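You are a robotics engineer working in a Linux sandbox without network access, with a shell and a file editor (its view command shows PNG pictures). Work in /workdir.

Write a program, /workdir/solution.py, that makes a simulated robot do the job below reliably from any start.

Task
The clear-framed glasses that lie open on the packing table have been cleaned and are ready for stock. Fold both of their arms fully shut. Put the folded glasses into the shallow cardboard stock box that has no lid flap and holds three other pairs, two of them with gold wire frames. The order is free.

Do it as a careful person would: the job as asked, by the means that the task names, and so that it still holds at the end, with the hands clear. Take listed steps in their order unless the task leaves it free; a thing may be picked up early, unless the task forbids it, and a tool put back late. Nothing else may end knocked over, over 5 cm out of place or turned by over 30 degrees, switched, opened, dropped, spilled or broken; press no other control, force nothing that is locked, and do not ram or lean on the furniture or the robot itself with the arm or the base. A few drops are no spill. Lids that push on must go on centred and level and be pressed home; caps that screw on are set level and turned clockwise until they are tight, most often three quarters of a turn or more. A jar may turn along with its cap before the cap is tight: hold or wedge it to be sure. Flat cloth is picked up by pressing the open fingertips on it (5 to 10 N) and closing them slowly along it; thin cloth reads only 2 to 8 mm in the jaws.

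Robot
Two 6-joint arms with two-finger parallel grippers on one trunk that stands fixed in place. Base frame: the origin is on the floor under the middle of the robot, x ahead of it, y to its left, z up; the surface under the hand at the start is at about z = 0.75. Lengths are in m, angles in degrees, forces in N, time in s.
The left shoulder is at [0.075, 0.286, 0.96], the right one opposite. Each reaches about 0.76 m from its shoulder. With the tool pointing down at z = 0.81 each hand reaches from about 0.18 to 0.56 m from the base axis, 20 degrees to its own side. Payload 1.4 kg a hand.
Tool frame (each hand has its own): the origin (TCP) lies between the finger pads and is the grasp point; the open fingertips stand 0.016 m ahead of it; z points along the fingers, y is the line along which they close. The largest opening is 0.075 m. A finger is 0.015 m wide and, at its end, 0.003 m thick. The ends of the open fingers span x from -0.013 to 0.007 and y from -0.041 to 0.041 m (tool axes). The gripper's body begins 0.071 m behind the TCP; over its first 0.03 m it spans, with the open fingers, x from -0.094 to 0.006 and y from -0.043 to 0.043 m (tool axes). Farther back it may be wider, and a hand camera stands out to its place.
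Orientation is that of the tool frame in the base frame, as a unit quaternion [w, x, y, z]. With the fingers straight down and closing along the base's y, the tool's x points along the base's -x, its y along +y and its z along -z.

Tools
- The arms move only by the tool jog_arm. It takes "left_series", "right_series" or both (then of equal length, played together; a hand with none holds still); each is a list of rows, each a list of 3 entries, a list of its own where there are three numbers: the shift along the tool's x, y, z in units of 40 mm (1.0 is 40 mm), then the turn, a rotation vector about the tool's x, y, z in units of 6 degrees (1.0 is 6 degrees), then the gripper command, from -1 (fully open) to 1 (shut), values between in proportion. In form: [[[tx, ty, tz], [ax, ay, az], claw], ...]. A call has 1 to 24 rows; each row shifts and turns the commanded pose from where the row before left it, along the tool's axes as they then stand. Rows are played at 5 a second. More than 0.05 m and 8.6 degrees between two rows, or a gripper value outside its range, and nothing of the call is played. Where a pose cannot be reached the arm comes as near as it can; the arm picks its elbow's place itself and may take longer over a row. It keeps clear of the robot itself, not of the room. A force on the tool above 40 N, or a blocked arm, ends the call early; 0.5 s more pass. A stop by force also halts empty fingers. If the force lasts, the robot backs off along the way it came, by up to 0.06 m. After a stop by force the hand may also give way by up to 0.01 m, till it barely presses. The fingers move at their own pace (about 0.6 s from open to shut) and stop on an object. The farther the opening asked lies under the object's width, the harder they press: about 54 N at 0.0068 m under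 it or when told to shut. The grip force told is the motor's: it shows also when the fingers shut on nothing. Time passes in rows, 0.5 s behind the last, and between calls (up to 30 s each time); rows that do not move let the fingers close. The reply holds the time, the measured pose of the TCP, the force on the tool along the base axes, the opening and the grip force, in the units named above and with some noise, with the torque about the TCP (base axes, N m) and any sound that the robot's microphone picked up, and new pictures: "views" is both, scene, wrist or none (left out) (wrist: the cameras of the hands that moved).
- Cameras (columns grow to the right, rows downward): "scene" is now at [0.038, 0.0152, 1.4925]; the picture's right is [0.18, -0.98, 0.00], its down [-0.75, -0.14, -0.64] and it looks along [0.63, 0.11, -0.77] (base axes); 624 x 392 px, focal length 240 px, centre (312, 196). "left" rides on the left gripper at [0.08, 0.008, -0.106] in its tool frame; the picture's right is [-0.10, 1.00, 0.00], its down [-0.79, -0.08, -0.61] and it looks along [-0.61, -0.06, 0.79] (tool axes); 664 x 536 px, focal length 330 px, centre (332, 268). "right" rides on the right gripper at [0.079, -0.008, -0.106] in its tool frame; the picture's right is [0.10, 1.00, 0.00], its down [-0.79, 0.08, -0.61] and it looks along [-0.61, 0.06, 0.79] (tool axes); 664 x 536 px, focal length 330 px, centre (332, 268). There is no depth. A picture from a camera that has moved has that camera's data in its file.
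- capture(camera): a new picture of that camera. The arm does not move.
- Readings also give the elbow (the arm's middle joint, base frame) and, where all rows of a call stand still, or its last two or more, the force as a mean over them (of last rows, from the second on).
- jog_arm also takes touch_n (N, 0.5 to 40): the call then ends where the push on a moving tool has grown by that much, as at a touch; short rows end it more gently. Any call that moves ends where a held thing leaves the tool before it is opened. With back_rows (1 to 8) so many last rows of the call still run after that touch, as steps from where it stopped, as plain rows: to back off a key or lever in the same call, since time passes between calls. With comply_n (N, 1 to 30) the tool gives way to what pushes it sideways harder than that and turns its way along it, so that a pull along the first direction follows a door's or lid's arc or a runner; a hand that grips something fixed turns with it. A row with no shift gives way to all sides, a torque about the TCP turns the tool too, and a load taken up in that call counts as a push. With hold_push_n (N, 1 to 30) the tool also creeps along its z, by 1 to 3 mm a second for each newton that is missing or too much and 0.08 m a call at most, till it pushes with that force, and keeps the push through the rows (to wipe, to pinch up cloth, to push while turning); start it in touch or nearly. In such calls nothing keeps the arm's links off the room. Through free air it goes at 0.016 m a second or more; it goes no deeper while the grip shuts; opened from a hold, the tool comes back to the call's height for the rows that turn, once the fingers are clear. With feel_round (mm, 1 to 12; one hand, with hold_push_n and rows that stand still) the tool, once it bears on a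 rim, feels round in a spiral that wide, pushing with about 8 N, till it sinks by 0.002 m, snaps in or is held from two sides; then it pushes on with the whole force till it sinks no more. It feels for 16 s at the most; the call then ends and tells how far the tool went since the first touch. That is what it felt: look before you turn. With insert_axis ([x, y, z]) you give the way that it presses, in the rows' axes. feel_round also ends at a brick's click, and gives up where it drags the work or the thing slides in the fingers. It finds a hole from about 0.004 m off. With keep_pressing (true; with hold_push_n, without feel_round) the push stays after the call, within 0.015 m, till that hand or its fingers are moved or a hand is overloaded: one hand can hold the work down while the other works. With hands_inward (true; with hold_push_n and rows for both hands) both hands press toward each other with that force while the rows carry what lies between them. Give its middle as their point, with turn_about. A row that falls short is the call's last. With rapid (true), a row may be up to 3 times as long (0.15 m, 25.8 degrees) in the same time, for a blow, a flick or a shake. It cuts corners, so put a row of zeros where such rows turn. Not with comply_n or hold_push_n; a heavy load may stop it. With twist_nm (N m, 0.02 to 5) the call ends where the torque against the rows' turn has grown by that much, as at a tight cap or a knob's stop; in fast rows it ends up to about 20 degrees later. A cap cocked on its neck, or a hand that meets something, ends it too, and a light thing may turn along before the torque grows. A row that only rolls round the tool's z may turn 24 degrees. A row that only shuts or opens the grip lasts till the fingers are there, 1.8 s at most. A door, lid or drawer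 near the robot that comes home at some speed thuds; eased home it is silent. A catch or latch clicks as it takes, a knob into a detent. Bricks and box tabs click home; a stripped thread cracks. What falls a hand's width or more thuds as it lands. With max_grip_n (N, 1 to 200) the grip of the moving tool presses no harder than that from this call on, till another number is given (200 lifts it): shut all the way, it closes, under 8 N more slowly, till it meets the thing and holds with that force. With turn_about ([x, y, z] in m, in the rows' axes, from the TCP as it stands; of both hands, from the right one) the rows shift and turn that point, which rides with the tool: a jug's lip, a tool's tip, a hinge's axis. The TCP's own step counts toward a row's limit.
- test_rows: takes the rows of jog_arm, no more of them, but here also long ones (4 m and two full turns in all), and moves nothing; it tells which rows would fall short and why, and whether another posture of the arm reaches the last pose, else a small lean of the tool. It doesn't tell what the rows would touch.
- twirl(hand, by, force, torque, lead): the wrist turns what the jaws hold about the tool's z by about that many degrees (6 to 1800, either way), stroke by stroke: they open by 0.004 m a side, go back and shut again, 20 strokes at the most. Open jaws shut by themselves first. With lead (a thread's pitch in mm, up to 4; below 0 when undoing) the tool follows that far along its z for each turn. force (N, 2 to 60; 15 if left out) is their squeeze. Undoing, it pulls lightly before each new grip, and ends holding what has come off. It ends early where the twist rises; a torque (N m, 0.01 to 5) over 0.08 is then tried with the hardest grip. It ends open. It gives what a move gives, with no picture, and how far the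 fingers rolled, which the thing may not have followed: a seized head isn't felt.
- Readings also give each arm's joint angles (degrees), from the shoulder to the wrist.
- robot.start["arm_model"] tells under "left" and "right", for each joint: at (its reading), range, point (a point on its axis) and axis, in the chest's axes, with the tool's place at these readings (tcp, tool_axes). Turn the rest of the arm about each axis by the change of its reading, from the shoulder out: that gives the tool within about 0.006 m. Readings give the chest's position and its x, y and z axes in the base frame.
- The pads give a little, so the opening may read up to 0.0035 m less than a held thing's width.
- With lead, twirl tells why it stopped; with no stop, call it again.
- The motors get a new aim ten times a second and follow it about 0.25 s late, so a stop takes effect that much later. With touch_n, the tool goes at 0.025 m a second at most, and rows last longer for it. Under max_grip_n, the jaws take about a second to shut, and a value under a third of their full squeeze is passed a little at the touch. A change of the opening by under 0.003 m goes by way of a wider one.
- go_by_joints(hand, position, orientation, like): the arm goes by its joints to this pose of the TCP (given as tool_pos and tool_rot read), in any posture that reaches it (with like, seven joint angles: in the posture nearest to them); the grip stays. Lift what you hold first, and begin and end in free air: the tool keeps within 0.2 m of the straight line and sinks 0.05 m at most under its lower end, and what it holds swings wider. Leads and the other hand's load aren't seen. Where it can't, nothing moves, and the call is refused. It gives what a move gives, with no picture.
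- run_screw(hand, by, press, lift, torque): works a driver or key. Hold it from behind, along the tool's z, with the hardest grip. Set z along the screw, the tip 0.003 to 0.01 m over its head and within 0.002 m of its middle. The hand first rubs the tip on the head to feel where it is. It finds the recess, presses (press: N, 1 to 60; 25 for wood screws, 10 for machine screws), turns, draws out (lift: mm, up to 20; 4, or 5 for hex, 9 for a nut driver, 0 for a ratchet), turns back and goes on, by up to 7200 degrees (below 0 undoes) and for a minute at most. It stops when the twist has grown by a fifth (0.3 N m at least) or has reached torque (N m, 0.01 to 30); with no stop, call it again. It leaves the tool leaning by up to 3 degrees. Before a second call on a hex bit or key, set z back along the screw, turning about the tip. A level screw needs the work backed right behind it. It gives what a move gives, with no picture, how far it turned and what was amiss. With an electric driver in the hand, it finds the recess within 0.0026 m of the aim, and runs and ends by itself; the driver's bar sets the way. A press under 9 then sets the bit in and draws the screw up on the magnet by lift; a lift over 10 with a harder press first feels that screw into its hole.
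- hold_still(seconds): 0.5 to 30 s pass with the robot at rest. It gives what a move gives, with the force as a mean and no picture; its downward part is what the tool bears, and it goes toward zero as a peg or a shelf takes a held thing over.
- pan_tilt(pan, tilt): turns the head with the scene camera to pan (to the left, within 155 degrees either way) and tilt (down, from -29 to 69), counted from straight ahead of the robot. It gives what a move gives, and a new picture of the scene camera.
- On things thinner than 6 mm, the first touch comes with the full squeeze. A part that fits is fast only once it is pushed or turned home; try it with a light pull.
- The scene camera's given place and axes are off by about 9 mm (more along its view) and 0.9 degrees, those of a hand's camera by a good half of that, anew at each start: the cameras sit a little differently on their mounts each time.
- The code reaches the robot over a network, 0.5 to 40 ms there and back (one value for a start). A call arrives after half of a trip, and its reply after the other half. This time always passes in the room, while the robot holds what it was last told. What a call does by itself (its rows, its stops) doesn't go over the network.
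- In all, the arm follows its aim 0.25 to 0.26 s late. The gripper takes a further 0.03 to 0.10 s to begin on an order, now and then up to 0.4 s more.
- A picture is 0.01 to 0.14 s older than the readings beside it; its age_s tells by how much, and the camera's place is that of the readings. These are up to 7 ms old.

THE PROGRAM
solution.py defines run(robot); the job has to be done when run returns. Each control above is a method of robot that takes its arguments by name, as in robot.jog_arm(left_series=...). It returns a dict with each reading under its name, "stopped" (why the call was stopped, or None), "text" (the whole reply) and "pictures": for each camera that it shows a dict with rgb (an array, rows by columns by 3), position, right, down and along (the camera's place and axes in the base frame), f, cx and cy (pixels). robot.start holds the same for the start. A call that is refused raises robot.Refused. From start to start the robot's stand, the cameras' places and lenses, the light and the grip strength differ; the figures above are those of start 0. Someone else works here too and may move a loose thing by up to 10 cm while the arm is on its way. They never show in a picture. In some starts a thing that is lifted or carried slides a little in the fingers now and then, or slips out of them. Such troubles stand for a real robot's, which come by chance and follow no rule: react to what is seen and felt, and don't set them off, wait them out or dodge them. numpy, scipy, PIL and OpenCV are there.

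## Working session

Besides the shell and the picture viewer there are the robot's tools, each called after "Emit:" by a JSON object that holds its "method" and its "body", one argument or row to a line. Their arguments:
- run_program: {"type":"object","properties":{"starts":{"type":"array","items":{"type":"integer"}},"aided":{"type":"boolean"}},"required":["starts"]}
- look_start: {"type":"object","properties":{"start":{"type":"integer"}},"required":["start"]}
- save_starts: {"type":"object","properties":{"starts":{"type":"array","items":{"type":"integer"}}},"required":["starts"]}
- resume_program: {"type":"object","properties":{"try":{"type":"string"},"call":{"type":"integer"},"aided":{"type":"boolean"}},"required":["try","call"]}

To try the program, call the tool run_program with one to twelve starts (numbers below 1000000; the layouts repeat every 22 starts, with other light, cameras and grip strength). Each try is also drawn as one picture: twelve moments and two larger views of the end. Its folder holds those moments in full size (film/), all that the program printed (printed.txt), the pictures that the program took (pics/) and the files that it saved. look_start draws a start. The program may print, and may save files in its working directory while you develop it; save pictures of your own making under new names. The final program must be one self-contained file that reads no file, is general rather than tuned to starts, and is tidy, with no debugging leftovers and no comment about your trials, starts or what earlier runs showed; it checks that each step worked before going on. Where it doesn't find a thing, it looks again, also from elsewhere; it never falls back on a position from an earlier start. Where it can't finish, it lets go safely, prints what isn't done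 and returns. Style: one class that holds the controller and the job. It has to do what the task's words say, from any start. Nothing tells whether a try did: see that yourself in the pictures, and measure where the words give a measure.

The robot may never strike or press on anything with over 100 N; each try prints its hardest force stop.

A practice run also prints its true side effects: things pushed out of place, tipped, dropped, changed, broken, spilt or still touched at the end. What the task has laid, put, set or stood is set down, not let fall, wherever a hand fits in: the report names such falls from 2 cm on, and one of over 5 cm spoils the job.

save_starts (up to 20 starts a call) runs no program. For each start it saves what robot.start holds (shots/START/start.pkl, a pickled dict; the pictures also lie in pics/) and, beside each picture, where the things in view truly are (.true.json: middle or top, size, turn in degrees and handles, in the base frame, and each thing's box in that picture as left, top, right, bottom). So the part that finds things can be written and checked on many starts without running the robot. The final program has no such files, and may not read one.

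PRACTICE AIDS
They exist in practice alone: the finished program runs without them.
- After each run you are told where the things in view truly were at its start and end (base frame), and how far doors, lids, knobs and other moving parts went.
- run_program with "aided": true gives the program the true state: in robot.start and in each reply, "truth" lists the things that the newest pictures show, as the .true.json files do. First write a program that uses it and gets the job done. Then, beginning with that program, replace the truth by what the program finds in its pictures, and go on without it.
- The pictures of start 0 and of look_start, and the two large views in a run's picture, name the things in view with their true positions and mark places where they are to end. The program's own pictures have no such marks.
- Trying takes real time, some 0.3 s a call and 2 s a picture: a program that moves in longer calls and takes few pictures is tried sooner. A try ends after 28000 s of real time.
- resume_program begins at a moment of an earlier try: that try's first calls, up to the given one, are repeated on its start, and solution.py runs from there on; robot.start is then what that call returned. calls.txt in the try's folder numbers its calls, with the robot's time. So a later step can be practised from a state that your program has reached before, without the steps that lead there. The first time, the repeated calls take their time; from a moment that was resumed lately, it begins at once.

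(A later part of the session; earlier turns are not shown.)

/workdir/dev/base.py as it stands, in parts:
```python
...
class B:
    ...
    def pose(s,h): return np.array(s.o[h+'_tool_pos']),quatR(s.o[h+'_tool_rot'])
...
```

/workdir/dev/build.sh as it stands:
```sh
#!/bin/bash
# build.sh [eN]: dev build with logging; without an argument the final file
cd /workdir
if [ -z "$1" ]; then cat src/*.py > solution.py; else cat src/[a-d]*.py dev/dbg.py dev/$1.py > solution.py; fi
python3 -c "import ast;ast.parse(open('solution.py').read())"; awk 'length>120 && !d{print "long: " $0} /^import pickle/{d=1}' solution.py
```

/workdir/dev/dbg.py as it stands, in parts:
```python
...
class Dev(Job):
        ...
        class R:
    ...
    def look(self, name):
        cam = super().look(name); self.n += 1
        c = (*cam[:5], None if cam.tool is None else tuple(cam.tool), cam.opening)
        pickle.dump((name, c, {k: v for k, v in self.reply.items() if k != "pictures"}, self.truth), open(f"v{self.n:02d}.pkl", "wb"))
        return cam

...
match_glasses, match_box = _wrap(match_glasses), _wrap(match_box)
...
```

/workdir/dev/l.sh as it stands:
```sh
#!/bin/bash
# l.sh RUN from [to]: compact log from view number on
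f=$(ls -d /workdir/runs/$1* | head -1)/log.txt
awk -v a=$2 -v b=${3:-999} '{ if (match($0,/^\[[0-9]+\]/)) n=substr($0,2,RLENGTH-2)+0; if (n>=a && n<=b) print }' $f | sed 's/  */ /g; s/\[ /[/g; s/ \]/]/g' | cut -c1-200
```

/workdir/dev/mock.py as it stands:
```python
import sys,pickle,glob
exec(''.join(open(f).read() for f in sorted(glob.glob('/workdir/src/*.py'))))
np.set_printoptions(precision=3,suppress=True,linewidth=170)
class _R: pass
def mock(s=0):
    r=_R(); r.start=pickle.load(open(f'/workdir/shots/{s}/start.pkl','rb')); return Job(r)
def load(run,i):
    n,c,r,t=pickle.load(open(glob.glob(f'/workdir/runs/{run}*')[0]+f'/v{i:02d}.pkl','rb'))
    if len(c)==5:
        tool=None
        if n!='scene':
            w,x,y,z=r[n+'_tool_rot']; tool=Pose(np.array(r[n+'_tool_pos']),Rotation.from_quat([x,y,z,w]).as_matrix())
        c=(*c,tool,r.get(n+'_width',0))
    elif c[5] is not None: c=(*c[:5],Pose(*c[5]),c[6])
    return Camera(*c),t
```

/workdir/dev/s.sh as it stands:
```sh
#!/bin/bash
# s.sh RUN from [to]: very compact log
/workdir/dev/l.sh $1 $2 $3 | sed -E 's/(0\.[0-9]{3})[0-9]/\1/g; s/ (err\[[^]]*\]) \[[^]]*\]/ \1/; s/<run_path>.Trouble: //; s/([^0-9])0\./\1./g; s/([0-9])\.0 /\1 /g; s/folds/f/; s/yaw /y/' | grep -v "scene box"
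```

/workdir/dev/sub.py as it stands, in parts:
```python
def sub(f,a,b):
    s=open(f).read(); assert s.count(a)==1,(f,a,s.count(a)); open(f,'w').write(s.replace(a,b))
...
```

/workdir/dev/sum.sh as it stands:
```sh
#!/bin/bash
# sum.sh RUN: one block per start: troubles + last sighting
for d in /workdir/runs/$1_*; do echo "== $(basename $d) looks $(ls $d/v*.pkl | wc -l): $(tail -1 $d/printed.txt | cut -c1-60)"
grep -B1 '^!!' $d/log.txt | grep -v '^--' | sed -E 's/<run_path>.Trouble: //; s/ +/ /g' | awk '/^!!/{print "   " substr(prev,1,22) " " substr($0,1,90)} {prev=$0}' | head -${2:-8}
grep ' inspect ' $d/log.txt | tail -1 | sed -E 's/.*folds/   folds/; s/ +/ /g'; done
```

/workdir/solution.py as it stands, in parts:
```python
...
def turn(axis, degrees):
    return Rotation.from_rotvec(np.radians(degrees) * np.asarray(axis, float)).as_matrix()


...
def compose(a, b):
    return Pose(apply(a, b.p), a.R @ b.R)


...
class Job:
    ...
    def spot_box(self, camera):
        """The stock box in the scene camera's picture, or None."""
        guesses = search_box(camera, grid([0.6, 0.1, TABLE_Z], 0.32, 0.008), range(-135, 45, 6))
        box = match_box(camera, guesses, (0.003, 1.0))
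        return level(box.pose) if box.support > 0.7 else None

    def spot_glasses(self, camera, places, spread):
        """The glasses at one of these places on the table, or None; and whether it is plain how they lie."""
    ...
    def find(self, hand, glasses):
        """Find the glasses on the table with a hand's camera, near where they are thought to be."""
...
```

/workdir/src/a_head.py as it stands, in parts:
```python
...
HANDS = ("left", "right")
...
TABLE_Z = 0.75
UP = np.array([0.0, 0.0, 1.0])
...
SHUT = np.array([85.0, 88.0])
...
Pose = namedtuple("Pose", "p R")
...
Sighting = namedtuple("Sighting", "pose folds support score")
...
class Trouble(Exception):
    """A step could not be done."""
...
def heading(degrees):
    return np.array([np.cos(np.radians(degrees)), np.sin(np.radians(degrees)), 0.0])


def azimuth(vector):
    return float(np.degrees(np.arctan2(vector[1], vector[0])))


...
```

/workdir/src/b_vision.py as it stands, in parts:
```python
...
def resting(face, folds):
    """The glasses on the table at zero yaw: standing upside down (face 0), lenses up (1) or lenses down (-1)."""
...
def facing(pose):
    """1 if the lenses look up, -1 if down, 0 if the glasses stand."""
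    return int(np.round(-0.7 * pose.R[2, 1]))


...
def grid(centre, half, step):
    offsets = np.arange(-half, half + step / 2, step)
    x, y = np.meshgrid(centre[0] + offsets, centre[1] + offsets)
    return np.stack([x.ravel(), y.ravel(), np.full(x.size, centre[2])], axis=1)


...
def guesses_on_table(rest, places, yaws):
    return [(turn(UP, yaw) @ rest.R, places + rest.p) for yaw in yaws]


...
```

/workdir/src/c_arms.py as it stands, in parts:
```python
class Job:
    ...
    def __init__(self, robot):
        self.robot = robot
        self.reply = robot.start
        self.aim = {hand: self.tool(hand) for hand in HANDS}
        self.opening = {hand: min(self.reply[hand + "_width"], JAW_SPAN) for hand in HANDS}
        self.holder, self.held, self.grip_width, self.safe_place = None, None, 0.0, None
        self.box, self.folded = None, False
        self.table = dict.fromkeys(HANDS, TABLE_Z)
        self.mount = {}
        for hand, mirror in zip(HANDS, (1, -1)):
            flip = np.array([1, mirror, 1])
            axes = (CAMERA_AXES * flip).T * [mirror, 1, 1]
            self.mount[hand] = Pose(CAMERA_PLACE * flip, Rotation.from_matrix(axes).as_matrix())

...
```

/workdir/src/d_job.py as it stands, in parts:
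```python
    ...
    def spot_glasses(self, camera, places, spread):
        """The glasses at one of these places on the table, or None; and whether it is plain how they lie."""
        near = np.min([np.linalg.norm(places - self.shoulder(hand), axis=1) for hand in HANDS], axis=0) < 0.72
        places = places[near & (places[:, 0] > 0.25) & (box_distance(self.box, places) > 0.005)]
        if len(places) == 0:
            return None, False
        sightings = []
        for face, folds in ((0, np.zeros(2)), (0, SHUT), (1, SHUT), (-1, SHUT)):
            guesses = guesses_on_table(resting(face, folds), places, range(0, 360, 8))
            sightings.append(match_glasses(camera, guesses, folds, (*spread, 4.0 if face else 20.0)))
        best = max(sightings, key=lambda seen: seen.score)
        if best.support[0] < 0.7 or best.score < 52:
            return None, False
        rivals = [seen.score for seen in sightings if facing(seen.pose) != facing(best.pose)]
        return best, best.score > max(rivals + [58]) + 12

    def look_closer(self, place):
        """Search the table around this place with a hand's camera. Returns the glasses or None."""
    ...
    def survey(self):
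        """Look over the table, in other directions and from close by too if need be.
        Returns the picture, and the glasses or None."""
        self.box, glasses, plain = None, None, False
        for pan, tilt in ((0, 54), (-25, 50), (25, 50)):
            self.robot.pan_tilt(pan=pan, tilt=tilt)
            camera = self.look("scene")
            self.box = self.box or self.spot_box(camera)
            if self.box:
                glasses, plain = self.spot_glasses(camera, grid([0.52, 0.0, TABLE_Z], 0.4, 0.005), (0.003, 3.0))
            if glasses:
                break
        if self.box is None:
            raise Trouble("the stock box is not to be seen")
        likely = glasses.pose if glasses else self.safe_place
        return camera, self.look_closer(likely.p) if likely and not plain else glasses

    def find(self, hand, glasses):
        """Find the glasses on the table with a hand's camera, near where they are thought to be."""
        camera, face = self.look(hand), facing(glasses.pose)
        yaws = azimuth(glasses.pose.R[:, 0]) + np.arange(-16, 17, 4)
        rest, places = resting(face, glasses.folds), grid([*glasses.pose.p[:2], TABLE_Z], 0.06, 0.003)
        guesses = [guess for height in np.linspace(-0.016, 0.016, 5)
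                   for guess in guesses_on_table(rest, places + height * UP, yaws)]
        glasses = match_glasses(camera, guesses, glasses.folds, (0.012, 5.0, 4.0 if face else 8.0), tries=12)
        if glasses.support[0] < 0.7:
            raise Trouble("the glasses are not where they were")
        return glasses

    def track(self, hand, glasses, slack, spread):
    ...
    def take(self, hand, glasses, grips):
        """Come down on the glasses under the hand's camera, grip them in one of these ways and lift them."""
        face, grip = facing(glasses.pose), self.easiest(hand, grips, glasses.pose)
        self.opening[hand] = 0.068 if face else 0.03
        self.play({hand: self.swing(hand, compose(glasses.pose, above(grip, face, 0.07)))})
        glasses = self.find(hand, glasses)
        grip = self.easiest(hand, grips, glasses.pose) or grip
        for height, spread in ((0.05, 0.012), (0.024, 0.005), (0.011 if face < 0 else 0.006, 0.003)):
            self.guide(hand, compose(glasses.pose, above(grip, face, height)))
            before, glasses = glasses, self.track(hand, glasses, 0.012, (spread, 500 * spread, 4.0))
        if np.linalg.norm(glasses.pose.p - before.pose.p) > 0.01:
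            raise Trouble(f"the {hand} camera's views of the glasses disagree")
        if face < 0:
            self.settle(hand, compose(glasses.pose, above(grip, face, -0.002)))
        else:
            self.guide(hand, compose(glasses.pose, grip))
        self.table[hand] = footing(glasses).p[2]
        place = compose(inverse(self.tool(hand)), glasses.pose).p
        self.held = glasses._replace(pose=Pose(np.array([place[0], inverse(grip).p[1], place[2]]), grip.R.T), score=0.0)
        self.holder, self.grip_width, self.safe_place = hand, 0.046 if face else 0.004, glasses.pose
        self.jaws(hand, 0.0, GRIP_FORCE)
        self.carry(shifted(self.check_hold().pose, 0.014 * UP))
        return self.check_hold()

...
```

View /workdir/tmp/a.png

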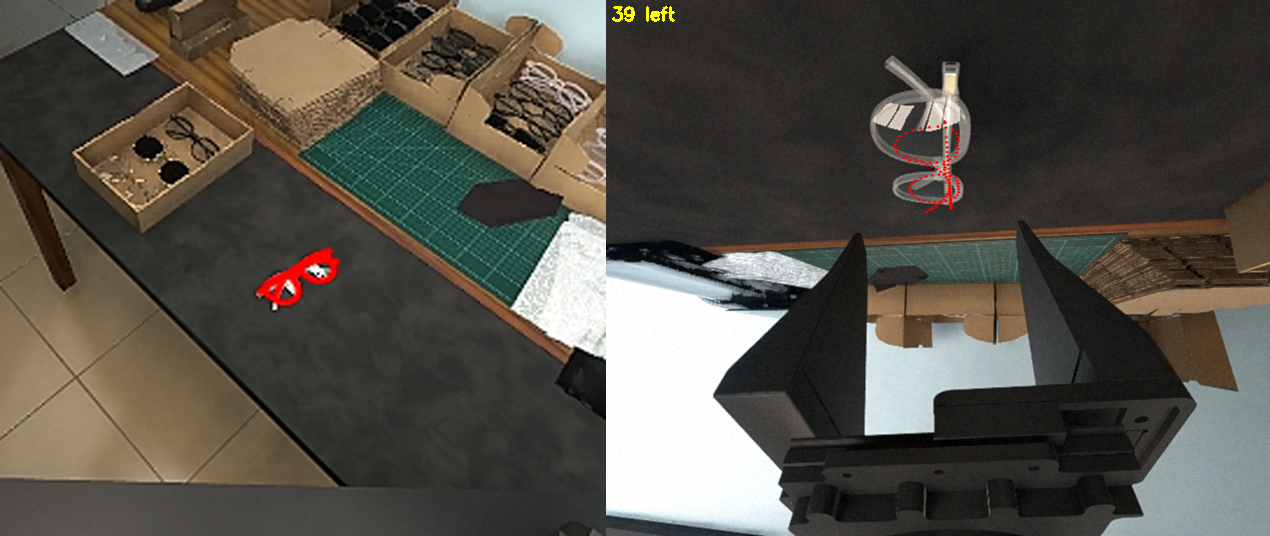

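```bash
cd /workdir && cat tmp/bench.py | head -60; nproc; ls runs | tr '\n' ' '
```

```text
exec(open('/workdir/dev/mock.py').read())
import re,time
from multiprocessing import Pool
def parse(line):
    m=re.match(r'\[(\d+)\] t\S+ (.*?) p\[(.*?)\] yaw (\S+) z\[(.*?)\] x(\S+) folds\[(.*?)\] sup\[(.*?)\] (\S+)',line)
    if not m: return None
    f=lambda s:np.array(s.split(),float)
    yaw,xz=float(m[4]),float(m[6]); x=heading(yaw)*np.sqrt(1-xz**2)+xz*UP; z=f(m[5]); z-=x*(z@x); z/=np.linalg.norm(z)
    return int(m[1]),m[2],Sighting(Pose(f(m[3]),np.c_[x,np.cross(z,x),z]),f(m[7]),f(m[8]),float(m[9]))
def near(camera,pose,slack,doubt,depths):
    ray = (pose.p - camera.p) / np.linalg.norm(pose.p - camera.p)
    shifts = grid(np.zeros(3), slack, 0.002)[:, :2] @ np.linalg.svd(ray[None])[2][1:]
    rolls = 4.0 * np.arange(-np.ceil(doubt / 5), np.ceil(doubt / 5) + 1)
    return [(pose.R, pose.p[None])] + [(turn(ray, roll) @ pose.R, pose.p + depth*slack * ray + shifts) for depth in depths for roll in rolls]
def seqs(d):
    L=[p for p in map(parse,open(d+'/log.txt')) if p]
    for k,(n,tag,s) in enumerate(L):
        if tag.startswith('scene') and k+4<len(L) and all(L[k+i][1]==L[k+1][1] and L[k+i][1] in HANDS for i in (1,2,3,4)):
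            yield d.split('/')[-1],s,L[k+1:k+5]
def one(a):
    run,g,rest=a; face=facing(g.pose); t=time.time()
    cam,_=load(run,rest[0][0])
    yaws = azimuth(g.pose.R[:, 0]) + np.arange(-16, 17, 4)
    trials=[t_ for h in (-.016,-.008,0,.008,.016) for t_ in trials_on_table(resting(face, g.folds), grid([*g.pose.p[:2], TABLE_Z+h], 0.06, 0.003), yaws)]
    g=match_glasses(cam,trials,g.folds,(0.012,5.0,4.0 if face else 8.0),tries=12)
    out=[g]
    for (n,_,_),sp in zip(rest[1:],(.012,.005,.003)):
        cam,_=load(run,n)
        g=match_glasses(cam,near(cam,g.pose,.012,500*sp,(-1,-.5,0,.5,1)),g.folds,(sp,500*sp,4.0),tries=12); out.append(g)
    return f"{run[4:]:8s} {rest[0][0]:2d} {rest[0][1][0]} old {[round(r[2].score) for r in rest]} step {[round(1e3*np.linalg.norm(b[2].pose.p-a[2].pose.p)) for a,b in zip(rest,rest[1:])]} new {[round(o.score) for o in out]} step {[round(1e3*np.linalg.norm(b.pose.p-a.pose.p)) for a,b in zip(out,out[1:])]} diff {[round(1e3*np.linalg.norm(o.pose.p-r[2].pose.p)) for o,r in zip(out,rest)]} {time.time()-t:.0f}s"
if __name__=='__main__':
    jobs=[s for d in sorted(glob.glob('/workdir/runs/029_*')+glob.glob('/workdir/runs/030_*')+glob.glob('/workdir/runs/034_*')) for s in seqs(d)]
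    with Pool(2) as p:
        for o in p.imap(one,jobs): print(o.replace(',',''))
2
003_start2 004_start2 005_start0 005_start1 005_start3 006_start2 007_start17 008_start17 009_start0 010_start0 011_start3 012_start3 013_start3 014_start0 014_start1 015_start1 016_start1 017_start1 017_start5 018_start1 018_start17 019_start1 019_start17 020_start0 020_start1 021_start1 022_start0 022_start1 022_start2 022_start3 023_start4 023_start5 023_start6 023_start7 023_start8 023_start9 024_start6 025_start6 026_start6 027_start6 028_start2 028_start5 029_start4 029_start6 029_start7 029_start9 030_start10 030_start11 030_start12 030_start13 030_start14 030_start15 031_start14 032_start0 033_start0 034_start16 034_start18 034_start19 034_start20 034_start21 034_start23 035_start24 035_start25 036_start22 036_start27 037_start20 037_start22 038_start100 038_start101 038_start102 038_start103 038_start104 038_start105 038_start106 038_start107 039_start100 039_start104 
```

```bash
cd /workdir && cat > tmp/face.py <<'EOF'
exec(open('/workdir/dev/mock.py').read())
import re,time
from multiprocessing import Pool
def parse(line):
    m=re.match(r'\[(\d+)\] t\S+ (.*?) p\[(.*?)\] yaw (\S+) z\[(.*?)\] x(\S+) folds\[(.*?)\] sup\[(.*?)\] (\S+)(.*)',line)
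    if not m: return None
    f=lambda s:np.array(s.split(),float)
    yaw,xz=float(m[4]),float(m[6]); x=heading(yaw)*np.sqrt(1-xz**2)+xz*UP; z=f(m[5]); z-=x*(z@x); z/=np.linalg.norm(z)
    return int(m[1]),m[2],Sighting(Pose(f(m[3]),np.c_[x,np.cross(z,x),z]),f(m[7]),f(m[8]),float(m[9])),m[10]
def seqs(d):
    L=[p for p in map(parse,open(d+'/log.txt')) if p]
    for k,(n,tag,s,tr) in enumerate(L[:-1]):
        if tag.startswith('scene') and L[k+1][1] in HANDS:
            best=max([l[2] for l in L if l[0]==n and l[1].startswith('scene')],key=lambda s:s.score)
            if facing(best.pose): yield d.split('/')[-1],n,best,L[k+1]
def one(a):
    run,n,g,nxt=a; t=time.time()
    cam,_=load(run,nxt[0]); out=[]
    for face in (1,-1):
        yaws = azimuth(g.pose.R[:, 0]) + np.arange(-16, 17, 4)+(0 if face==facing(g.pose) else 180)
        gs=[t_ for h in (-.016,-.008,0,.008,.016) for t_ in guesses_on_table(resting(face, SHUT), grid([*g.pose.p[:2], TABLE_Z+h], 0.06, 0.003), yaws)]
        s=match_glasses(cam,gs,SHUT,(0.012,5.0,4.0),tries=12); out.append(f"{face:2d}: {s.score:4.0f} {s.support.round(2)} z{s.pose.p[2]:.3f}")
    sc,_=load(run,n); o2=[]
    for face in (1,-1):
        s=match_glasses(sc,guesses_on_table(resting(face,SHUT),grid([*g.pose.p[:2],TABLE_Z],.03,.003),range(0,360,8)),SHUT,(.003,3,4),tries=4); o2.append(round(s.score))
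    return f"{run[:3]}/{run[9:]:4s} {nxt[0]:3d} {nxt[1][0]} was{facing(g.pose):2d} {' | '.join(out)} scene{o2} {re.findall(r' t(\d+) ',nxt[3])}"
if __name__=='__main__':
    jobs=[s for r in ('030','034','035','036','037','039') for d in sorted(glob.glob(f'/workdir/runs/{r}_*')) for s in seqs(d)]
    with Pool(2) as p:
        for o in p.imap(one,jobs): print(o.replace(',',''),flush=True)
EOF
sed -i "s/{re.findall(r' t(\\\\d+) ',nxt\[3\])}\"/\"+str(re.findall(r' t(\\\\d+) ',nxt[3]))/" tmp/face.py; tail -7 tmp/face.py | head -3; time python3 tmp/face.py
```

```text
    for face in (1,-1):
        s=match_glasses(sc,guesses_on_table(resting(face,SHUT),grid([*g.pose.p[:2],TABLE_Z],.03,.003),range(0,360,8)),SHUT,(.003,3,4),tries=4); o2.append(round(s.score))
    return f"{run[:3]}/{run[9:]:4s} {nxt[0]:3d} {nxt[1][0]} was{facing(g.pose):2d} {' | '.join(out)} scene{o2} "+str(re.findall(r' t(\d+) ',nxt[3]))
030/10    38 l was 1  1:   93 [1. 1. 1.] z0.762 | -1:   66 [0.89 0.79 0.79] z0.774 scene[77 74] ['5']
030/11    39 l was 1  1:   88 [1. 1. 1.] z0.756 | -1:   58 [0.75 0.59 0.88] z0.750 scene[103 78] ['5']
030/11    45 l was 1  1:   90 [1. 1. 1.] z0.756 | -1:   56 [0.78 0.67 0.79] z0.749 scene[101 74] ['5']
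030/11    55 l was 1  1:   89 [1. 1. 1.] z0.757 | -1:   52 [0.74 0.67 0.75] z0.738 scene[94 69] ['5']
030/11    62 l was 1  1:   86 [1. 1. 1.] z0.757 | -1:   60 [0.88 0.71 0.79] z0.746 scene[103 80] ['5']
030/11    65 l was 1  1:   83 [1. 1. 1.] z0.754 | -1:   59 [0.83 0.48 0.83] z0.766 scene[102 80] ['5']
030/11    72 l was 1  1:   88 [1. 1. 1.] z0.754 | -1:   62 [0.8  0.83 0.88] z0.762 scene[103 77] ['5']
030/12    39 l was 1  1:   67 [1. 1. 1.] z0.766 | -1:   49 [0.81 0.83 0.88] z0.751 scene[98 68] ['5']
030/13    39 l was 1  1:   82 [1. 1. 1.] z0.758 | -1:   58 [0.89 0.79 0.71] z0.771 scene[86 64] ['5']
030/14    38 l was 1  1:   76 [1. 1. 1.] z0.763 | -1:   62 [0.98 0.78 0.79] z0.779 scene[97 70] ['5']
030/15    38 l was 1  1:   89 [1. 1. 1.] z0.763 | -1:   66 [0.92 0.71 0.79] z0.776 scene[102 86] ['5']
034/16    38 l was 1  1:   83 [1. 1. 1.] z0.767 | -1:   54 [0.84 0.75 0.79] z0.747 scene[102 76] ['5']
034/16    44 l was 1  1:   78 [1. 1. 1.] z0.766 | -1:   57 [0.85 0.75 0.67] z0.746 scene[103 74] ['5']
034/18    38 l was 1  1:   88 [0.98 1.   1.  ] z0.758 | -1:   68 [0.97 0.75 0.83] z0.762 scene[99 67] ['5']
034/18    45 l was 1  1:   80 [1. 1. 1.] z0.758 | -1:   60 [0.93 0.77 0.75] z0.773 scene[98 72] ['5']
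034/19    39 l was 1  1:   85 [1. 1. 1.] z0.768 | -1:   66 [0.88 0.79 0.88] z0.752 scene[98 70] ['5']
034/20    37 l was 1  1:   79 [1. 1. 1.] z0.768 | -1:   62 [0.86 0.88 0.88] z0.756 scene[98 66] ['5']
034/21    39 l was 1  1:   94 [1. 1. 1.] z0.759 | -1:   50 [0.83 0.62 0.58] z0.751 scene[90 66] ['5']
034/23    38 l was 1  1:   88 [1. 1. 1.] z0.761 | -1:   64 [0.91 0.62 0.75] z0.753 scene[72 60] ['5']
035/24    58 l was 1  1:   86 [1. 1. 1.] z0.755 | -1:   54 [0.78 0.71 0.74] z0.772 scene[90 70] ['5']
035/25    46 r was 1  1:   57 [1. 1. 1.] z0.760 | -1:   50 [0.89 0.71 1.  ] z0.761 scene[107 68] ['5']
035/25    54 l was 1  1:   88 [1. 1. 1.] z0.763 | -1:   66 [0.94 0.67 0.75] z0.754 scene[105 51] ['5']
036/22    40 r was 1  1:   90 [1. 1. 1.] z0.758 | -1:   70 [0.92 0.83 0.75] z0.774 scene[76 54] ['5']
036/22    48 l was 1  1:   91 [1. 1. 1.] z0.762 | -1:   61 [0.88 0.67 0.75] z0.780 scene[96 57] ['5']
036/22    55 l was 1  1:   88 [1. 1. 1.] z0.762 | -1:   58 [0.83 0.92 0.96] z0.760 scene[102 89] ['5']
036/27    39 r was 1  1:   84 [0.98 1.   1.  ] z0.766 | -1:   40 [0.72 0.74 0.74] z0.787 scene[100 79] ['5']
036/27    46 l was 1  1:   82 [1. 1. 1.] z0.770 | -1:   58 [0.91 0.88 0.67] z0.775 scene[102 70] ['5']
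037/20    35 l was-1  1:   65 [0.89 0.79 1.  ] z0.752 | -1:   82 [1. 1. 1.] z0.772 scene[80 99] ['180']
037/22    36 l was-1  1:   38 [0.6  0.83 1.  ] z0.747 | -1:   82 [1. 1. 1.] z0.765 scene[50 100] ['180']
039/100   39 l was-1  1:   76 [1.   0.92 1.  ] z0.764 | -1:   56 [0.85 0.83 0.92] z0.751 scene[105 74] ['5']
039/100   42 l was-1  1:   74 [0.98 1.   1.  ] z0.765 | -1:   52 [0.82 0.83 0.88] z0.751 scene[104 78] ['5']
039/100   47 l was-1  1:   74 [0.98 1.   1.  ] z0.765 | -1:   54 [0.85 0.83 0.88] z0.759 scene[97 79] ['5']
039/100   51 l was-1  1:   79 [1. 1. 1.] z0.766 | -1:   52 [0.83 0.83 0.88] z0.758 scene[105 80] ['5']
039/104   38 l was 1  1:   87 [1. 1. 1.] z0.765 | -1:   64 [0.85 0.88 0.79] z0.751 scene[90 72] ['5']
real	0m24.993s
user	0m48.919s
sys	0m0.261s
```

```bash
cd /workdir && cp -r src keep/src_039 && cat dev/sub.py && python3 - <<'EOF'
exec(open('dev/sub.py').read())
sub(D,'''        sightings = []
        for face, folds in ((0, np.zeros(2)), (0, SHUT), (1, SHUT), (-1, SHUT)):
            guesses = guesses_on_table(resting(face, folds), places, range(0, 360, 8))
            sightings.append(match_glasses(camera, guesses, folds, (*spread, 4.0 if face else 20.0)))
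        best = max(sightings, key=lambda seen: seen.score)
''','''        sightings = []
        for _ in range(2):  # everywhere, then around the best place, so that each way of lying is judged there
            for face, folds in ((0, np.zeros(2)), (0, SHUT), (1, SHUT), (-1, SHUT)):
                guesses = guesses_on_table(resting(face, folds), places, range(0, 360, 8))
                sightings.append(match_glasses(camera, guesses, folds, (*spread, 4.0 if face else 20.0)))
            best = max(sightings, key=lambda seen: seen.score)
            places = places[np.argsort(np.linalg.norm(places - best.pose.p, axis=1))[:300]]
''')
sub(D,'''        likely = glasses.pose if glasses else self.safe_place
        return camera, self.look_closer(likely.p) if likely and not plain else glasses
''','''        likely = glasses.pose if glasses else self.safe_place
        if likely and (self.misled or not plain):
            glasses = self.look_closer(likely.p) or glasses
        return camera, glasses
''')
sub(D,'''        camera, face = self.look(hand), facing(glasses.pose)
        yaws = azimuth(glasses.pose.R[:, 0]) + np.arange(-16, 17, 4)
        rest, places = resting(face, glasses.folds), grid([*glasses.pose.p[:2], TABLE_Z], 0.06, 0.003)
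        guesses = [guess for height in np.linspace(-0.016, 0.016, 5)
                   for guess in guesses_on_table(rest, places + height * UP, yaws)]
        glasses = match_glasses(camera, guesses, glasses.folds, (0.012, 5.0, 4.0 if face else 8.0), tries=12)
        if glasses.support[0] < 0.7:
            raise Trouble("the glasses are not where they were")
        return glasses
''','''        camera, face, fits = self.look(hand), facing(glasses.pose), []
        places = grid([*glasses.pose.p[:2], TABLE_Z], 0.06, 0.003)
        for way_up in {face, -face}:
            yaws = azimuth(glasses.pose.R[:, 0]) + np.arange(-16, 17, 4) + 180 * (way_up != face)
            guesses = [guess for height in np.linspace(-0.016, 0.016, 5)
                       for guess in guesses_on_table(resting(way_up, glasses.folds), places + height * UP, yaws)]
            fits.append(match_glasses(camera, guesses, glasses.folds, (0.012, 5.0, 4.0 if face else 8.0), tries=12))
        seen = max(fits, key=lambda fit: fit.score)
        self.misled = seen.support[0] < 0.7 or facing(seen.pose) != face
        if self.misled:
            raise Trouble("the glasses do not lie as they seemed to")
        return seen
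''')
sub(C,'''        self.box, self.folded = None, False
''','''        self.box, self.folded, self.misled = None, False, False
''')
EOF
dev/sum.sh 039 3
python3 - <<'EOF'
# support statistics of find + tracks in take (good runs)
import re,glob,numpy as np
for r in ('029','030','034','035','036','037','039'):
  for d in sorted(glob.glob(f'/workdir/runs/{r}_*')):
    L=[l for l in open(d+'/log.txt') if re.match(r'\[\d+\] t',l)]
    out=[]
    for k,l in enumerate(L[:-1]):
        if ' scene' in l and ' scene' not in L[k+1] and 'inspect' not in L[k+1]:
            s=[]
            for m in L[k+1:k+6]:
                if 'scene' in m: break
                x=re.search(r'sup\[(.*?)\] (\S+)',m); s.append(f"{float(x[1].split()[0]):.2f}"[-3:].replace('.00','1'))
            out.append(' '.join(s))
    print(d[-12:],' | '.join(out))
EOF
```

```text
def sub(f,a,b):
    s=open(f).read(); assert s.count(a)==1,(f,a,s.count(a)); open(f,'w').write(s.replace(a,b))
A,B,C,D='src/a_head.py','src/b_vision.py','src/c_arms.py','src/d_job.py'
== 039_start100 looks 113: Not done: the glasses are folded, but not seen in the stock 
    left p[ 0.4835 -0.167 !! something holds the left hand back
   [45] t228.4 left p[ 0. !! the left camera has lost the glasses
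   [49] t262.3 left p[ 0. !! the left camera has lost the glasses
 folds[88. 88.8] sup[0.73 0.71 1. ] 42 | G[0.624, 0.103, 0.795] y-42.0 t22 l=84.3 r=87.7
== 039_start104 looks 47: The glasses are folded and lie in the stock box.
 folds[84.4 89.3] sup[1. 1. 0.92] 77 | G[0.639, 0.059, 0.779] y-45.0 t42 l=85.0 r=87.7
s/029_start4 1 1 1 1 1 | .98 1 | 1 1 1 1 1 | .98 1 1 1 1
s/029_start6 1 1 1 1 1 | 1 .98 1 1 1 | 1 1 1 1 1
s/029_start7 1 1 1 1 1 | 1 1 | 1 1 .98 1 1
s/029_start9 .97 1 1 1 1 | 1 1 1 1 1
/030_start10 1 1 1 1 1 | 1 1 1 1 1
/030_start11 1 1 1 1 1 | 1 1 1 1 1 | 1 1 1 1 1 | 1 1 1 1 1 | 1 .22 | 1 1 1 1 1 | 1 1 1 1 1
/030_start12 1 1 1 1 1 | .90 1 1 1 1
/030_start13 1 1 1 1 1 | 1 1 1 1 1
/030_start14 1 1 1 1 1 | 1 1 1 1 1
/030_start15 1 1 1 1 1 | 1 1 1 1 .98
/034_start16 1 1 1 1 1 | .97 .94 .77 .85 | 1 1 1 1 1
/034_start18 1 1 1 1 1 | 1 1 1 1 1 | 1 1 1 1 1
/034_start19 1 1 1 1 1 | 1 1 1 1 1
/034_start20 1 1 1 1 1 | 1 1 1 1 1
/034_start21 1 1 1 1 1 | 1 1 1 1 1
/034_start23 1 1 1 1 1 | 1 1 1 1 1
/035_start24 1 1 1 1 1 | 1 1 1 1 1 | 1 1 1 1 | 1 1 1 | 1 1 1 1 .92
/035_start25 1 1 1 1 1 | 1 1 1 1 1 | 1 1 1 1 1 | 1 1 1 1 1
/036_start22 1 1 1 1 1 | 1 1 1 | 1 1 1 1 1 | 1 1 1 1 1 | 1 1 1 1 .97
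/036_start27 1 1 1 1 1 | 1 1 1 | .98 1 1 1 1 | 1 1 1 .97 .87
/037_start20 1 1 1 1 1 | 1 .98 1 1 1
/037_start22 1 1 1 1 1 | 1 .98 1 1 1
039_start100 1 1 1 1 1 | .85 .89 | .82 .88 .78 .49 | .80 .89 .52 | .83 .82 .68 .66 .53
039_start104 1 1 1 1 1 | 1 1 1 1 1
```

```bash
cd /workdir && python3 - <<'EOF'
exec(open('dev/sub.py').read())
sub(D,'''        if np.linalg.norm(glasses.pose.p - before.pose.p) > 0.01:
            raise Trouble(f"the {hand} camera's views of the glasses disagree")
''','''        if np.linalg.norm(glasses.pose.p - before.pose.p) > 0.01 or glasses.support[0] < 0.75:
            raise Trouble(f"the {hand} camera is not sure where the glasses are")
''')
EOF
dev/build.sh e7
```

```text
(no output)
```

Emit:
{"method": "run_program", "body": {
  "starts": [100],
  "aided": true
}}

```text
start 100: the program ran to its end; ended at 222 s after 201 calls; force stops 0; side effects: none; picture: runs/040_start100/film.png
truly, at the start (base frame, m): right temple arm middle [0.559, -0.068, 0.758], turned to 0.5 degrees (shut 88.0, open 0.0); left temple arm middle [0.477, -0.164, 0.757], turned to 4.0 degrees (shut 85.0, open 0.0); clear glasses middle [0.568, -0.16, 0.773], turned -129.0 degrees; left stock box top [0.694, 0.086, 0.753], turned -135.0 degrees; clear plastic bag middle [0.477, -0.529, 0.753], its own corners [[0.426, -0.429, 0.755], [0.369, -0.5, 0.751], [0.532, -0.633, 0.751], [0.589, -0.561, 0.755]], 100% lying open; clear plastic bag middle [0.458, -0.55, 0.758], its own corners [[0.398, -0.456, 0.759], [0.348, -0.533, 0.762], [0.523, -0.647, 0.753], [0.573, -0.57, 0.759]], 100% lying open; clear plastic bag middle [0.461, -0.551, 0.755], its own corners [[0.386, -0.468, 0.754], [0.351, -0.551, 0.764], [0.54, -0.637, 0.753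], [0.578, -0.553, 0.759]], 100% lying open; clear plastic bag middle [0.483, -0.578, 0.761], its own corners [[0.4, -0.505, 0.761], [0.373, -0.592, 0.765], [0.571, -0.655, 0.761], [0.599, -0.567, 0.762]], 100% lying open; gold wire glasses middle [0.636, 0.144, 0.766], turned -133.0 degrees; cutting mat middle [0.668, -0.406, 0.751], turned -135.0 degrees; black lens cloth middle [0.62, -0.482, 0.754], its own corners [[0.607, -0.391, 0.752], [0.628, -0.469, 0.753], [0.624, -0.565, 0.769], [0.629, -0.488, 0.753]], 73% lying open
truly, at the end (base frame, m): right temple arm middle [0.662, 0.074, 0.779], turned to 87.6 degrees (shut 88.0, open 0.0); left temple arm middle [0.669, 0.067, 0.773], turned to 85.0 degrees (shut 85.0, open 0.0); clear glasses middle [0.658, 0.064, 0.782], turned -54.0 degrees; left stock box top [0.694, 0.086, 0.753], turned -135.0 degrees; clear plastic bag middle [0.458, -0.55, 0.758], its own corners [[0.398, -0.456, 0.759], [0.348, -0.533, 0.762], [0.523, -0.647, 0.753], [0.573, -0.57, 0.759]], 100% lying open; clear plastic bag middle [0.477, -0.529, 0.753], its own corners [[0.426, -0.429, 0.755], [0.369, -0.5, 0.751], [0.532, -0.633, 0.751], [0.589, -0.561, 0.755]], 100% lying open; clear plastic bag middle [0.461, -0.551, 0.755], its own corners [[0.386, -0.468, 0.754], [0.351, -0.551, 0.764], [0.54, -0.637, 0.753], [0.578, -0.553, 0.759]], 100% lying open; clear plastic bag middle [0.483, -0.578, 0.761], its own corners [[0.4, -0.505, 0.761], [0.373, -0.592, 0.765], [0.571, -0.655, 0.761], [0.599, -0.567, 0.762]], 100% lying open; black mailer pile middle [0.364, -0.64, 0.758], turned -142.0 degrees
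truly, parts that move: right temple arm turns from 88 (shut) to 0 (open) degrees: 0.5 at the start, 0.5 to 87.7 on the way, 87.6 at the end; left temple arm turns from 85 (shut) to 0 (open) degrees: 4 at the start, 4 to 85 on the way, 85 at the end; right temple arm turns from 88 (shut) to 0 (open) degrees: 0.5 at the start, 0.5 to 0.5 on the way, 0.5 at the end; corner tab turns from 0 (shut) to 90 (open) degrees: 0 at the start, 0 to 0 on the way, 0 at the end; corner tab turns from 0 (shut) to 90 (open) degrees: 5 at the start, 0 to 5 on the way, 5 at the end; box near end wall turns from 0 (shut) to 90 (open) degrees: 3 at the start, 0 to 3 on the way, 0 at the end; box front wall turns from 0 (shut) to 90 (open) degrees: 0 at the start, 0 to 0 on the way, 0 at the end; box front wall turns from 0 (shut) to 90 (open) degrees: -0 at the start, -0 to -0 on the way, -0 at the end
The glasses are folded and lie in the stock box.
```

```bash
cd /workdir && dev/sum.sh 040 && dev/s.sh 040_start100 38 48 | cut -c1-170 && diff <(cat keep/src_039/*.py) <(cat src/*.py) | head -90
```

```text
== 040_start100 looks 46: The glasses are folded and lie in the stock box.
 folds[85.2 87.1] sup[1. 1. 1.] 73 | G[0.658, 0.064, 0.782] y-54.0 t16 l=85.0 r=87.6
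[38] t174.4 left p[.468 -.131 .767] y129.2 z[-.77 -.63 -.09] x.06 f[85.3 86.5] sup[1. 1. 1.] 77 | G[.457, -.13, .763] y-48 t5 l=85 r=87.7
 left p[.432 -.114 .805] err[-.7 .4 .1] lead[-3. 2. -7.] F[.5, .3, 2.3] w.067 g.0 
[39] t176.7 left p[.466 -.132 .767] y128.5 z[-.78 -.62 -.1] x.06 f[85.1 88.] sup[1. 1. 1.] 67 | G[.457, -.13, .763] y-48 t5 l=85 r=87.7
 left p[.431 -.112 .786] err[.3 .4 -.3] lead[-2. 2. -7.] F[1.4, -2.1, 1.7] w.067 g.1 
[40] t178.8 left p[.465 -.132 .765] y129.5 z[-.77 -.63 -.05] x.06 f[84.6 88.8] sup[.98 1. 1.] 58 | G[.457, -.13, .763] y-48 t5 l=85 r=87.7
 left p[.431 -.114 .780] err[1.1 -.7 -.3] lead[1. . -4.] F[-2.0, 1.7, 1.6] w.067 g.0 
 jaws left p[.431 -.114 .781] err[-.2 -1.6 4.3] lead[. . .] F[-1.7, .8, .7] w.046 g12.7 
[41] t183.6 left p[.466 -.133 .766] y131.2 z[-.75 -.65 -.07] x.06 f[84.7 88.7] sup[1. 1. 1.] 57 | G[.457, -.133, .763] y-46 t5 l=85 r=87.6
 left p[.430 -.116 .794] err[-1.5 -1.8 -.5] lead[-1. -3. -3.] F[-2.3, 3.4, 3.0] w.046 g12 
[42] t186.8 left p[.465 -.134 .780] y131 z[-.76 -.65 -.07] x.06 f[84.6 88.6] sup[1. 1. 1.] 58 | G[.457, -.133, .777] y-46 t5 l=84.9 r=87.6
 left p[.430 -.116 .857] err[.2 -.6 .1] lead[3. -2. 13.] F[-.4, 1.2, -3.0] w.046 g13.1 
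[43] t190 left p[.465 -.134 .844] y131.5 z[-.75 -.66 -.05] x.04 f[84.1 87.8] sup[1. 1. 1.] 58 | G[.457, -.134, .838] y-46 t5 l=84.8 r=87.5
 left p[.564 .174 .855] err[.3 -1.9 -.4] lead[2. . -2.] F[-.5, .2, .1] w.046 g11.9 
[44] t197.6 left p[.601 .161 .842] y135.5 z[-.7 -.71 -.02] x.00 f[84.8 81.] sup[.85 1. 1.] 46 | G[.589, .154, .845] y-41 t2 l=84.6 r=87.4
[44] left box p[.694 .078 .758] y-50.5 z[-.06 . 1.] sup .95 | [[.694, .086, .753]]
 left p[.626 .106 .845] err[1. . -.5] lead[1. -2. -3.] F[-5.1, 1.2, .9] w.046 g12.2 
[45] t202 left p[.662 .087 .834] y131.4 z[-.75 -.66 -.1] x-.02 f[83.8 80.8] sup[.97 1. 1.] 55 | G[.651, .086, .835] y-45 t2 l=84.4 r=87.4
[45] left box p[.698 .079 .758] y-49.8 z[-.05 -. 1.] sup .85 | [[.694, .086, .753]]
 left p[.639 .098 .820] err[-.3 -.9 -.5] lead[. -4. -3.] F[-.7, .5, -.7] w.046 g12.3 
 left p[.640 .098 .810] err[.8 -.5 -1.1] lead[3. -2. -3.] F[-7.7, 2.1, 1.9] w.046 g12.3 
 jaws left p[.637 .099 .803] err[1.5 .5 6.8] lead[. . .] F[2.1, -1.1, 1.8] w.062 g.0 
[46] left box p[.695 .082 .753] y-48.9 z[-.04 -.03 1.] sup .97 | [[.694, .086, .753]]
[46] t213.3 inspect p[.667 .071 .784] y122.7 z[-.83 -.49 -.28] x.13 f[85.2 87.1] sup[1. 1. 1.] 73 | G[.658, .064, .782] y-54 t16 l=85 r=87.6
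469c469
<         self.box, self.folded = None, False
---
>         self.box, self.folded, self.misled = None, False, False
717,720c717,722
<         for face, folds in ((0, np.zeros(2)), (0, SHUT), (1, SHUT), (-1, SHUT)):
<             guesses = guesses_on_table(resting(face, folds), places, range(0, 360, 8))
<             sightings.append(match_glasses(camera, guesses, folds, (*spread, 4.0 if face else 20.0)))
<         best = max(sightings, key=lambda seen: seen.score)
---
>         for _ in range(2):  # everywhere, then around the best place, so that each way of lying is judged there
>             for face, folds in ((0, np.zeros(2)), (0, SHUT), (1, SHUT), (-1, SHUT)):
>                 guesses = guesses_on_table(resting(face, folds), places, range(0, 360, 8))
>                 sightings.append(match_glasses(camera, guesses, folds, (*spread, 4.0 if face else 20.0)))
>             best = max(sightings, key=lambda seen: seen.score)
>             places = places[np.argsort(np.linalg.norm(places - best.pose.p, axis=1))[:300]]
758c760,762
<         return camera, self.look_closer(likely.p) if likely and not plain else glasses
---
>         if likely and (self.misled or not plain):
>             glasses = self.look_closer(likely.p) or glasses
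>         return camera, glasses
762,770c766,777
<         camera, face = self.look(hand), facing(glasses.pose)
<         yaws = azimuth(glasses.pose.R[:, 0]) + np.arange(-16, 17, 4)
<         rest, places = resting(face, glasses.folds), grid([*glasses.pose.p[:2], TABLE_Z], 0.06, 0.003)
<         guesses = [guess for height in np.linspace(-0.016, 0.016, 5)
<                    for guess in guesses_on_table(rest, places + height * UP, yaws)]
<         glasses = match_glasses(camera, guesses, glasses.folds, (0.012, 5.0, 4.0 if face else 8.0), tries=12)
<         if glasses.support[0] < 0.7:
<             raise Trouble("the glasses are not where they were")
<         return glasses
---
>         camera, face, fits = self.look(hand), facing(glasses.pose), []
>         places = grid([*glasses.pose.p[:2], TABLE_Z], 0.06, 0.003)
>         for way_up in {face, -face}:
>             yaws = azimuth(glasses.pose.R[:, 0]) + np.arange(-16, 17, 4) + 180 * (way_up != face)
>             guesses = [guess for height in np.linspace(-0.016, 0.016, 5)
>                        for guess in guesses_on_table(resting(way_up, glasses.folds), places + height * UP, yaws)]
>             fits.append(match_glasses(camera, guesses, glasses.folds, (0.012, 5.0, 4.0 if face else 8.0), tries=12))
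>         seen = max(fits, key=lambda fit: fit.score)
>         self.misled = seen.support[0] < 0.7 or facing(seen.pose) != face
>         if self.misled:
>             raise Trouble("the glasses do not lie as they seemed to")
>         return seen
838,839c845,846
<         if np.linalg.norm(glasses.pose.p - before.pose.p) > 0.01:
<             raise Trouble(f"the {hand} camera's views of the glasses disagree")
---
>         if np.linalg.norm(glasses.pose.p - before.pose.p) > 0.01 or glasses.support[0] < 0.75:
>             raise Trouble(f"the {hand} camera is not sure where the glasses are")
```

View /workdir/runs/040_start100/film.png

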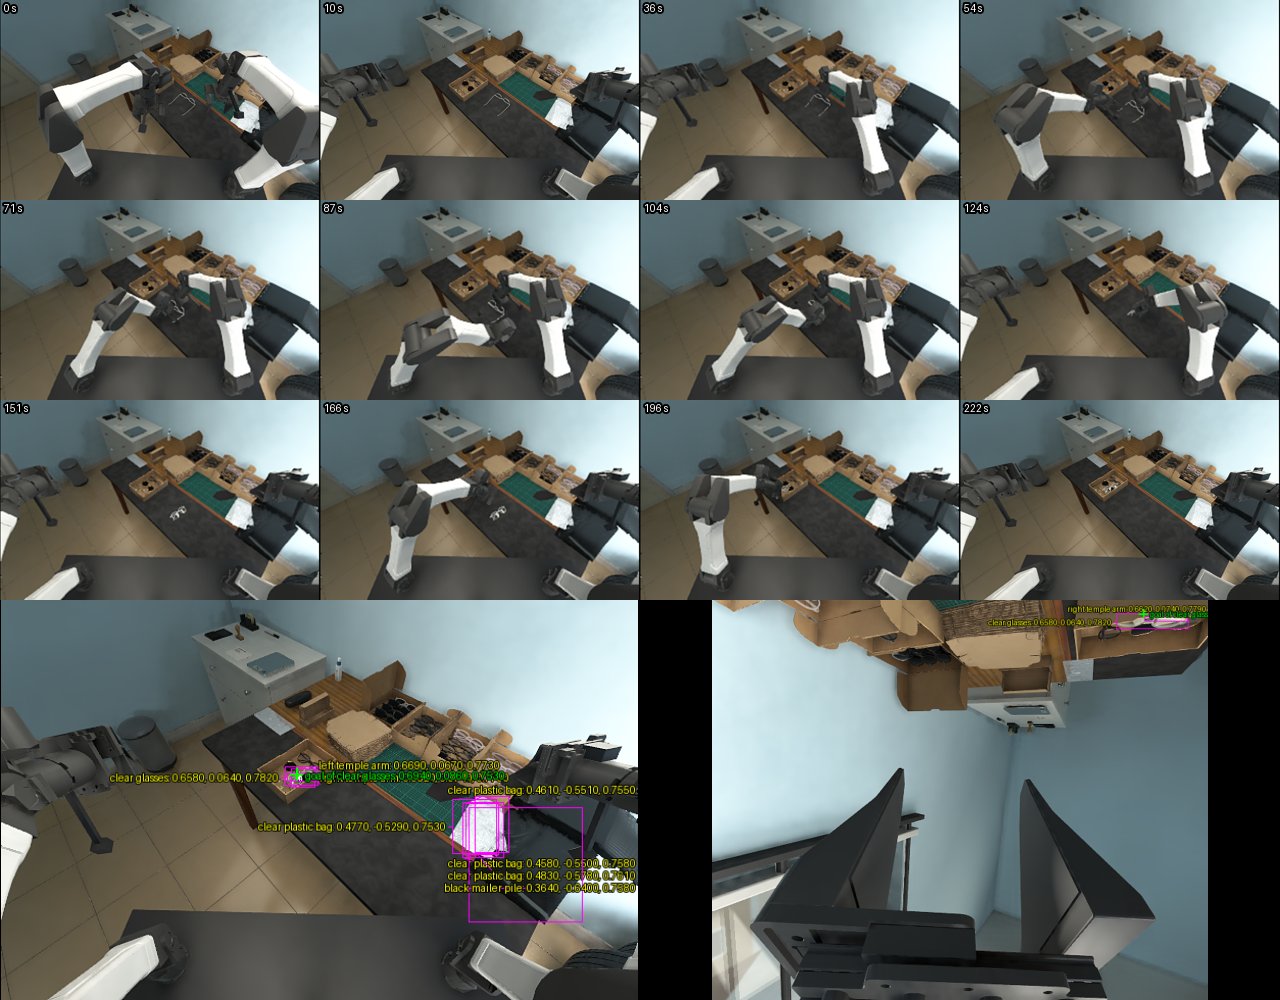

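```bash
cd /workdir && cat > tmp/chk.py <<'EOF'
exec(open('/workdir/dev/mock.py').read())
import time
j=mock(0)
for n in (38,41,46,50):
    cam,_=load('039_start100',n); j.box=j.spot_box(cam); t=time.time()
    g,plain=j.spot_glasses(cam,grid([0.52,0,TABLE_Z],.4,.005),(.003,3.0))
    print(n,'face',facing(g.pose),g.pose.p,round(g.score),'plain',plain,f'{time.time()-t:.1f}s')
# find() given the wrong face must object
wrong=Sighting(compose(Pose(np.array([.476,-.122,.75]),turn(UP,-55.4)),resting(-1,SHUT)),SHUT,None,0)
for n in (39,42,47,51):
    j.look=lambda hand:load('039_start100',n)[0]
    try: j.find('left',wrong); print(n,'accepted')
    except Trouble as e: print(n,e,j.misled)
EOF
python3 tmp/chk.py; dev/build.sh; cp solution.py keep/final_v2.py; wc -l solution.py; python3 -m pyflakes solution.py 2>&1 | head
```

```text
38 face 1 [ 0.469 -0.121  0.757] 101 plain True 6.8s
41 face 1 [ 0.47  -0.121  0.757] 101 plain True 6.4s
46 face 1 [ 0.47  -0.121  0.757] 100 plain True 6.5s
50 face 1 [ 0.469 -0.121  0.757] 101 plain True 6.8s
39 the glasses do not lie as they seemed to True
42 the glasses do not lie as they seemed to True
47 the glasses do not lie as they seemed to True
51 the glasses do not lie as they seemed to True
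1144 solution.py
python3.13: No module named pyflakes
```

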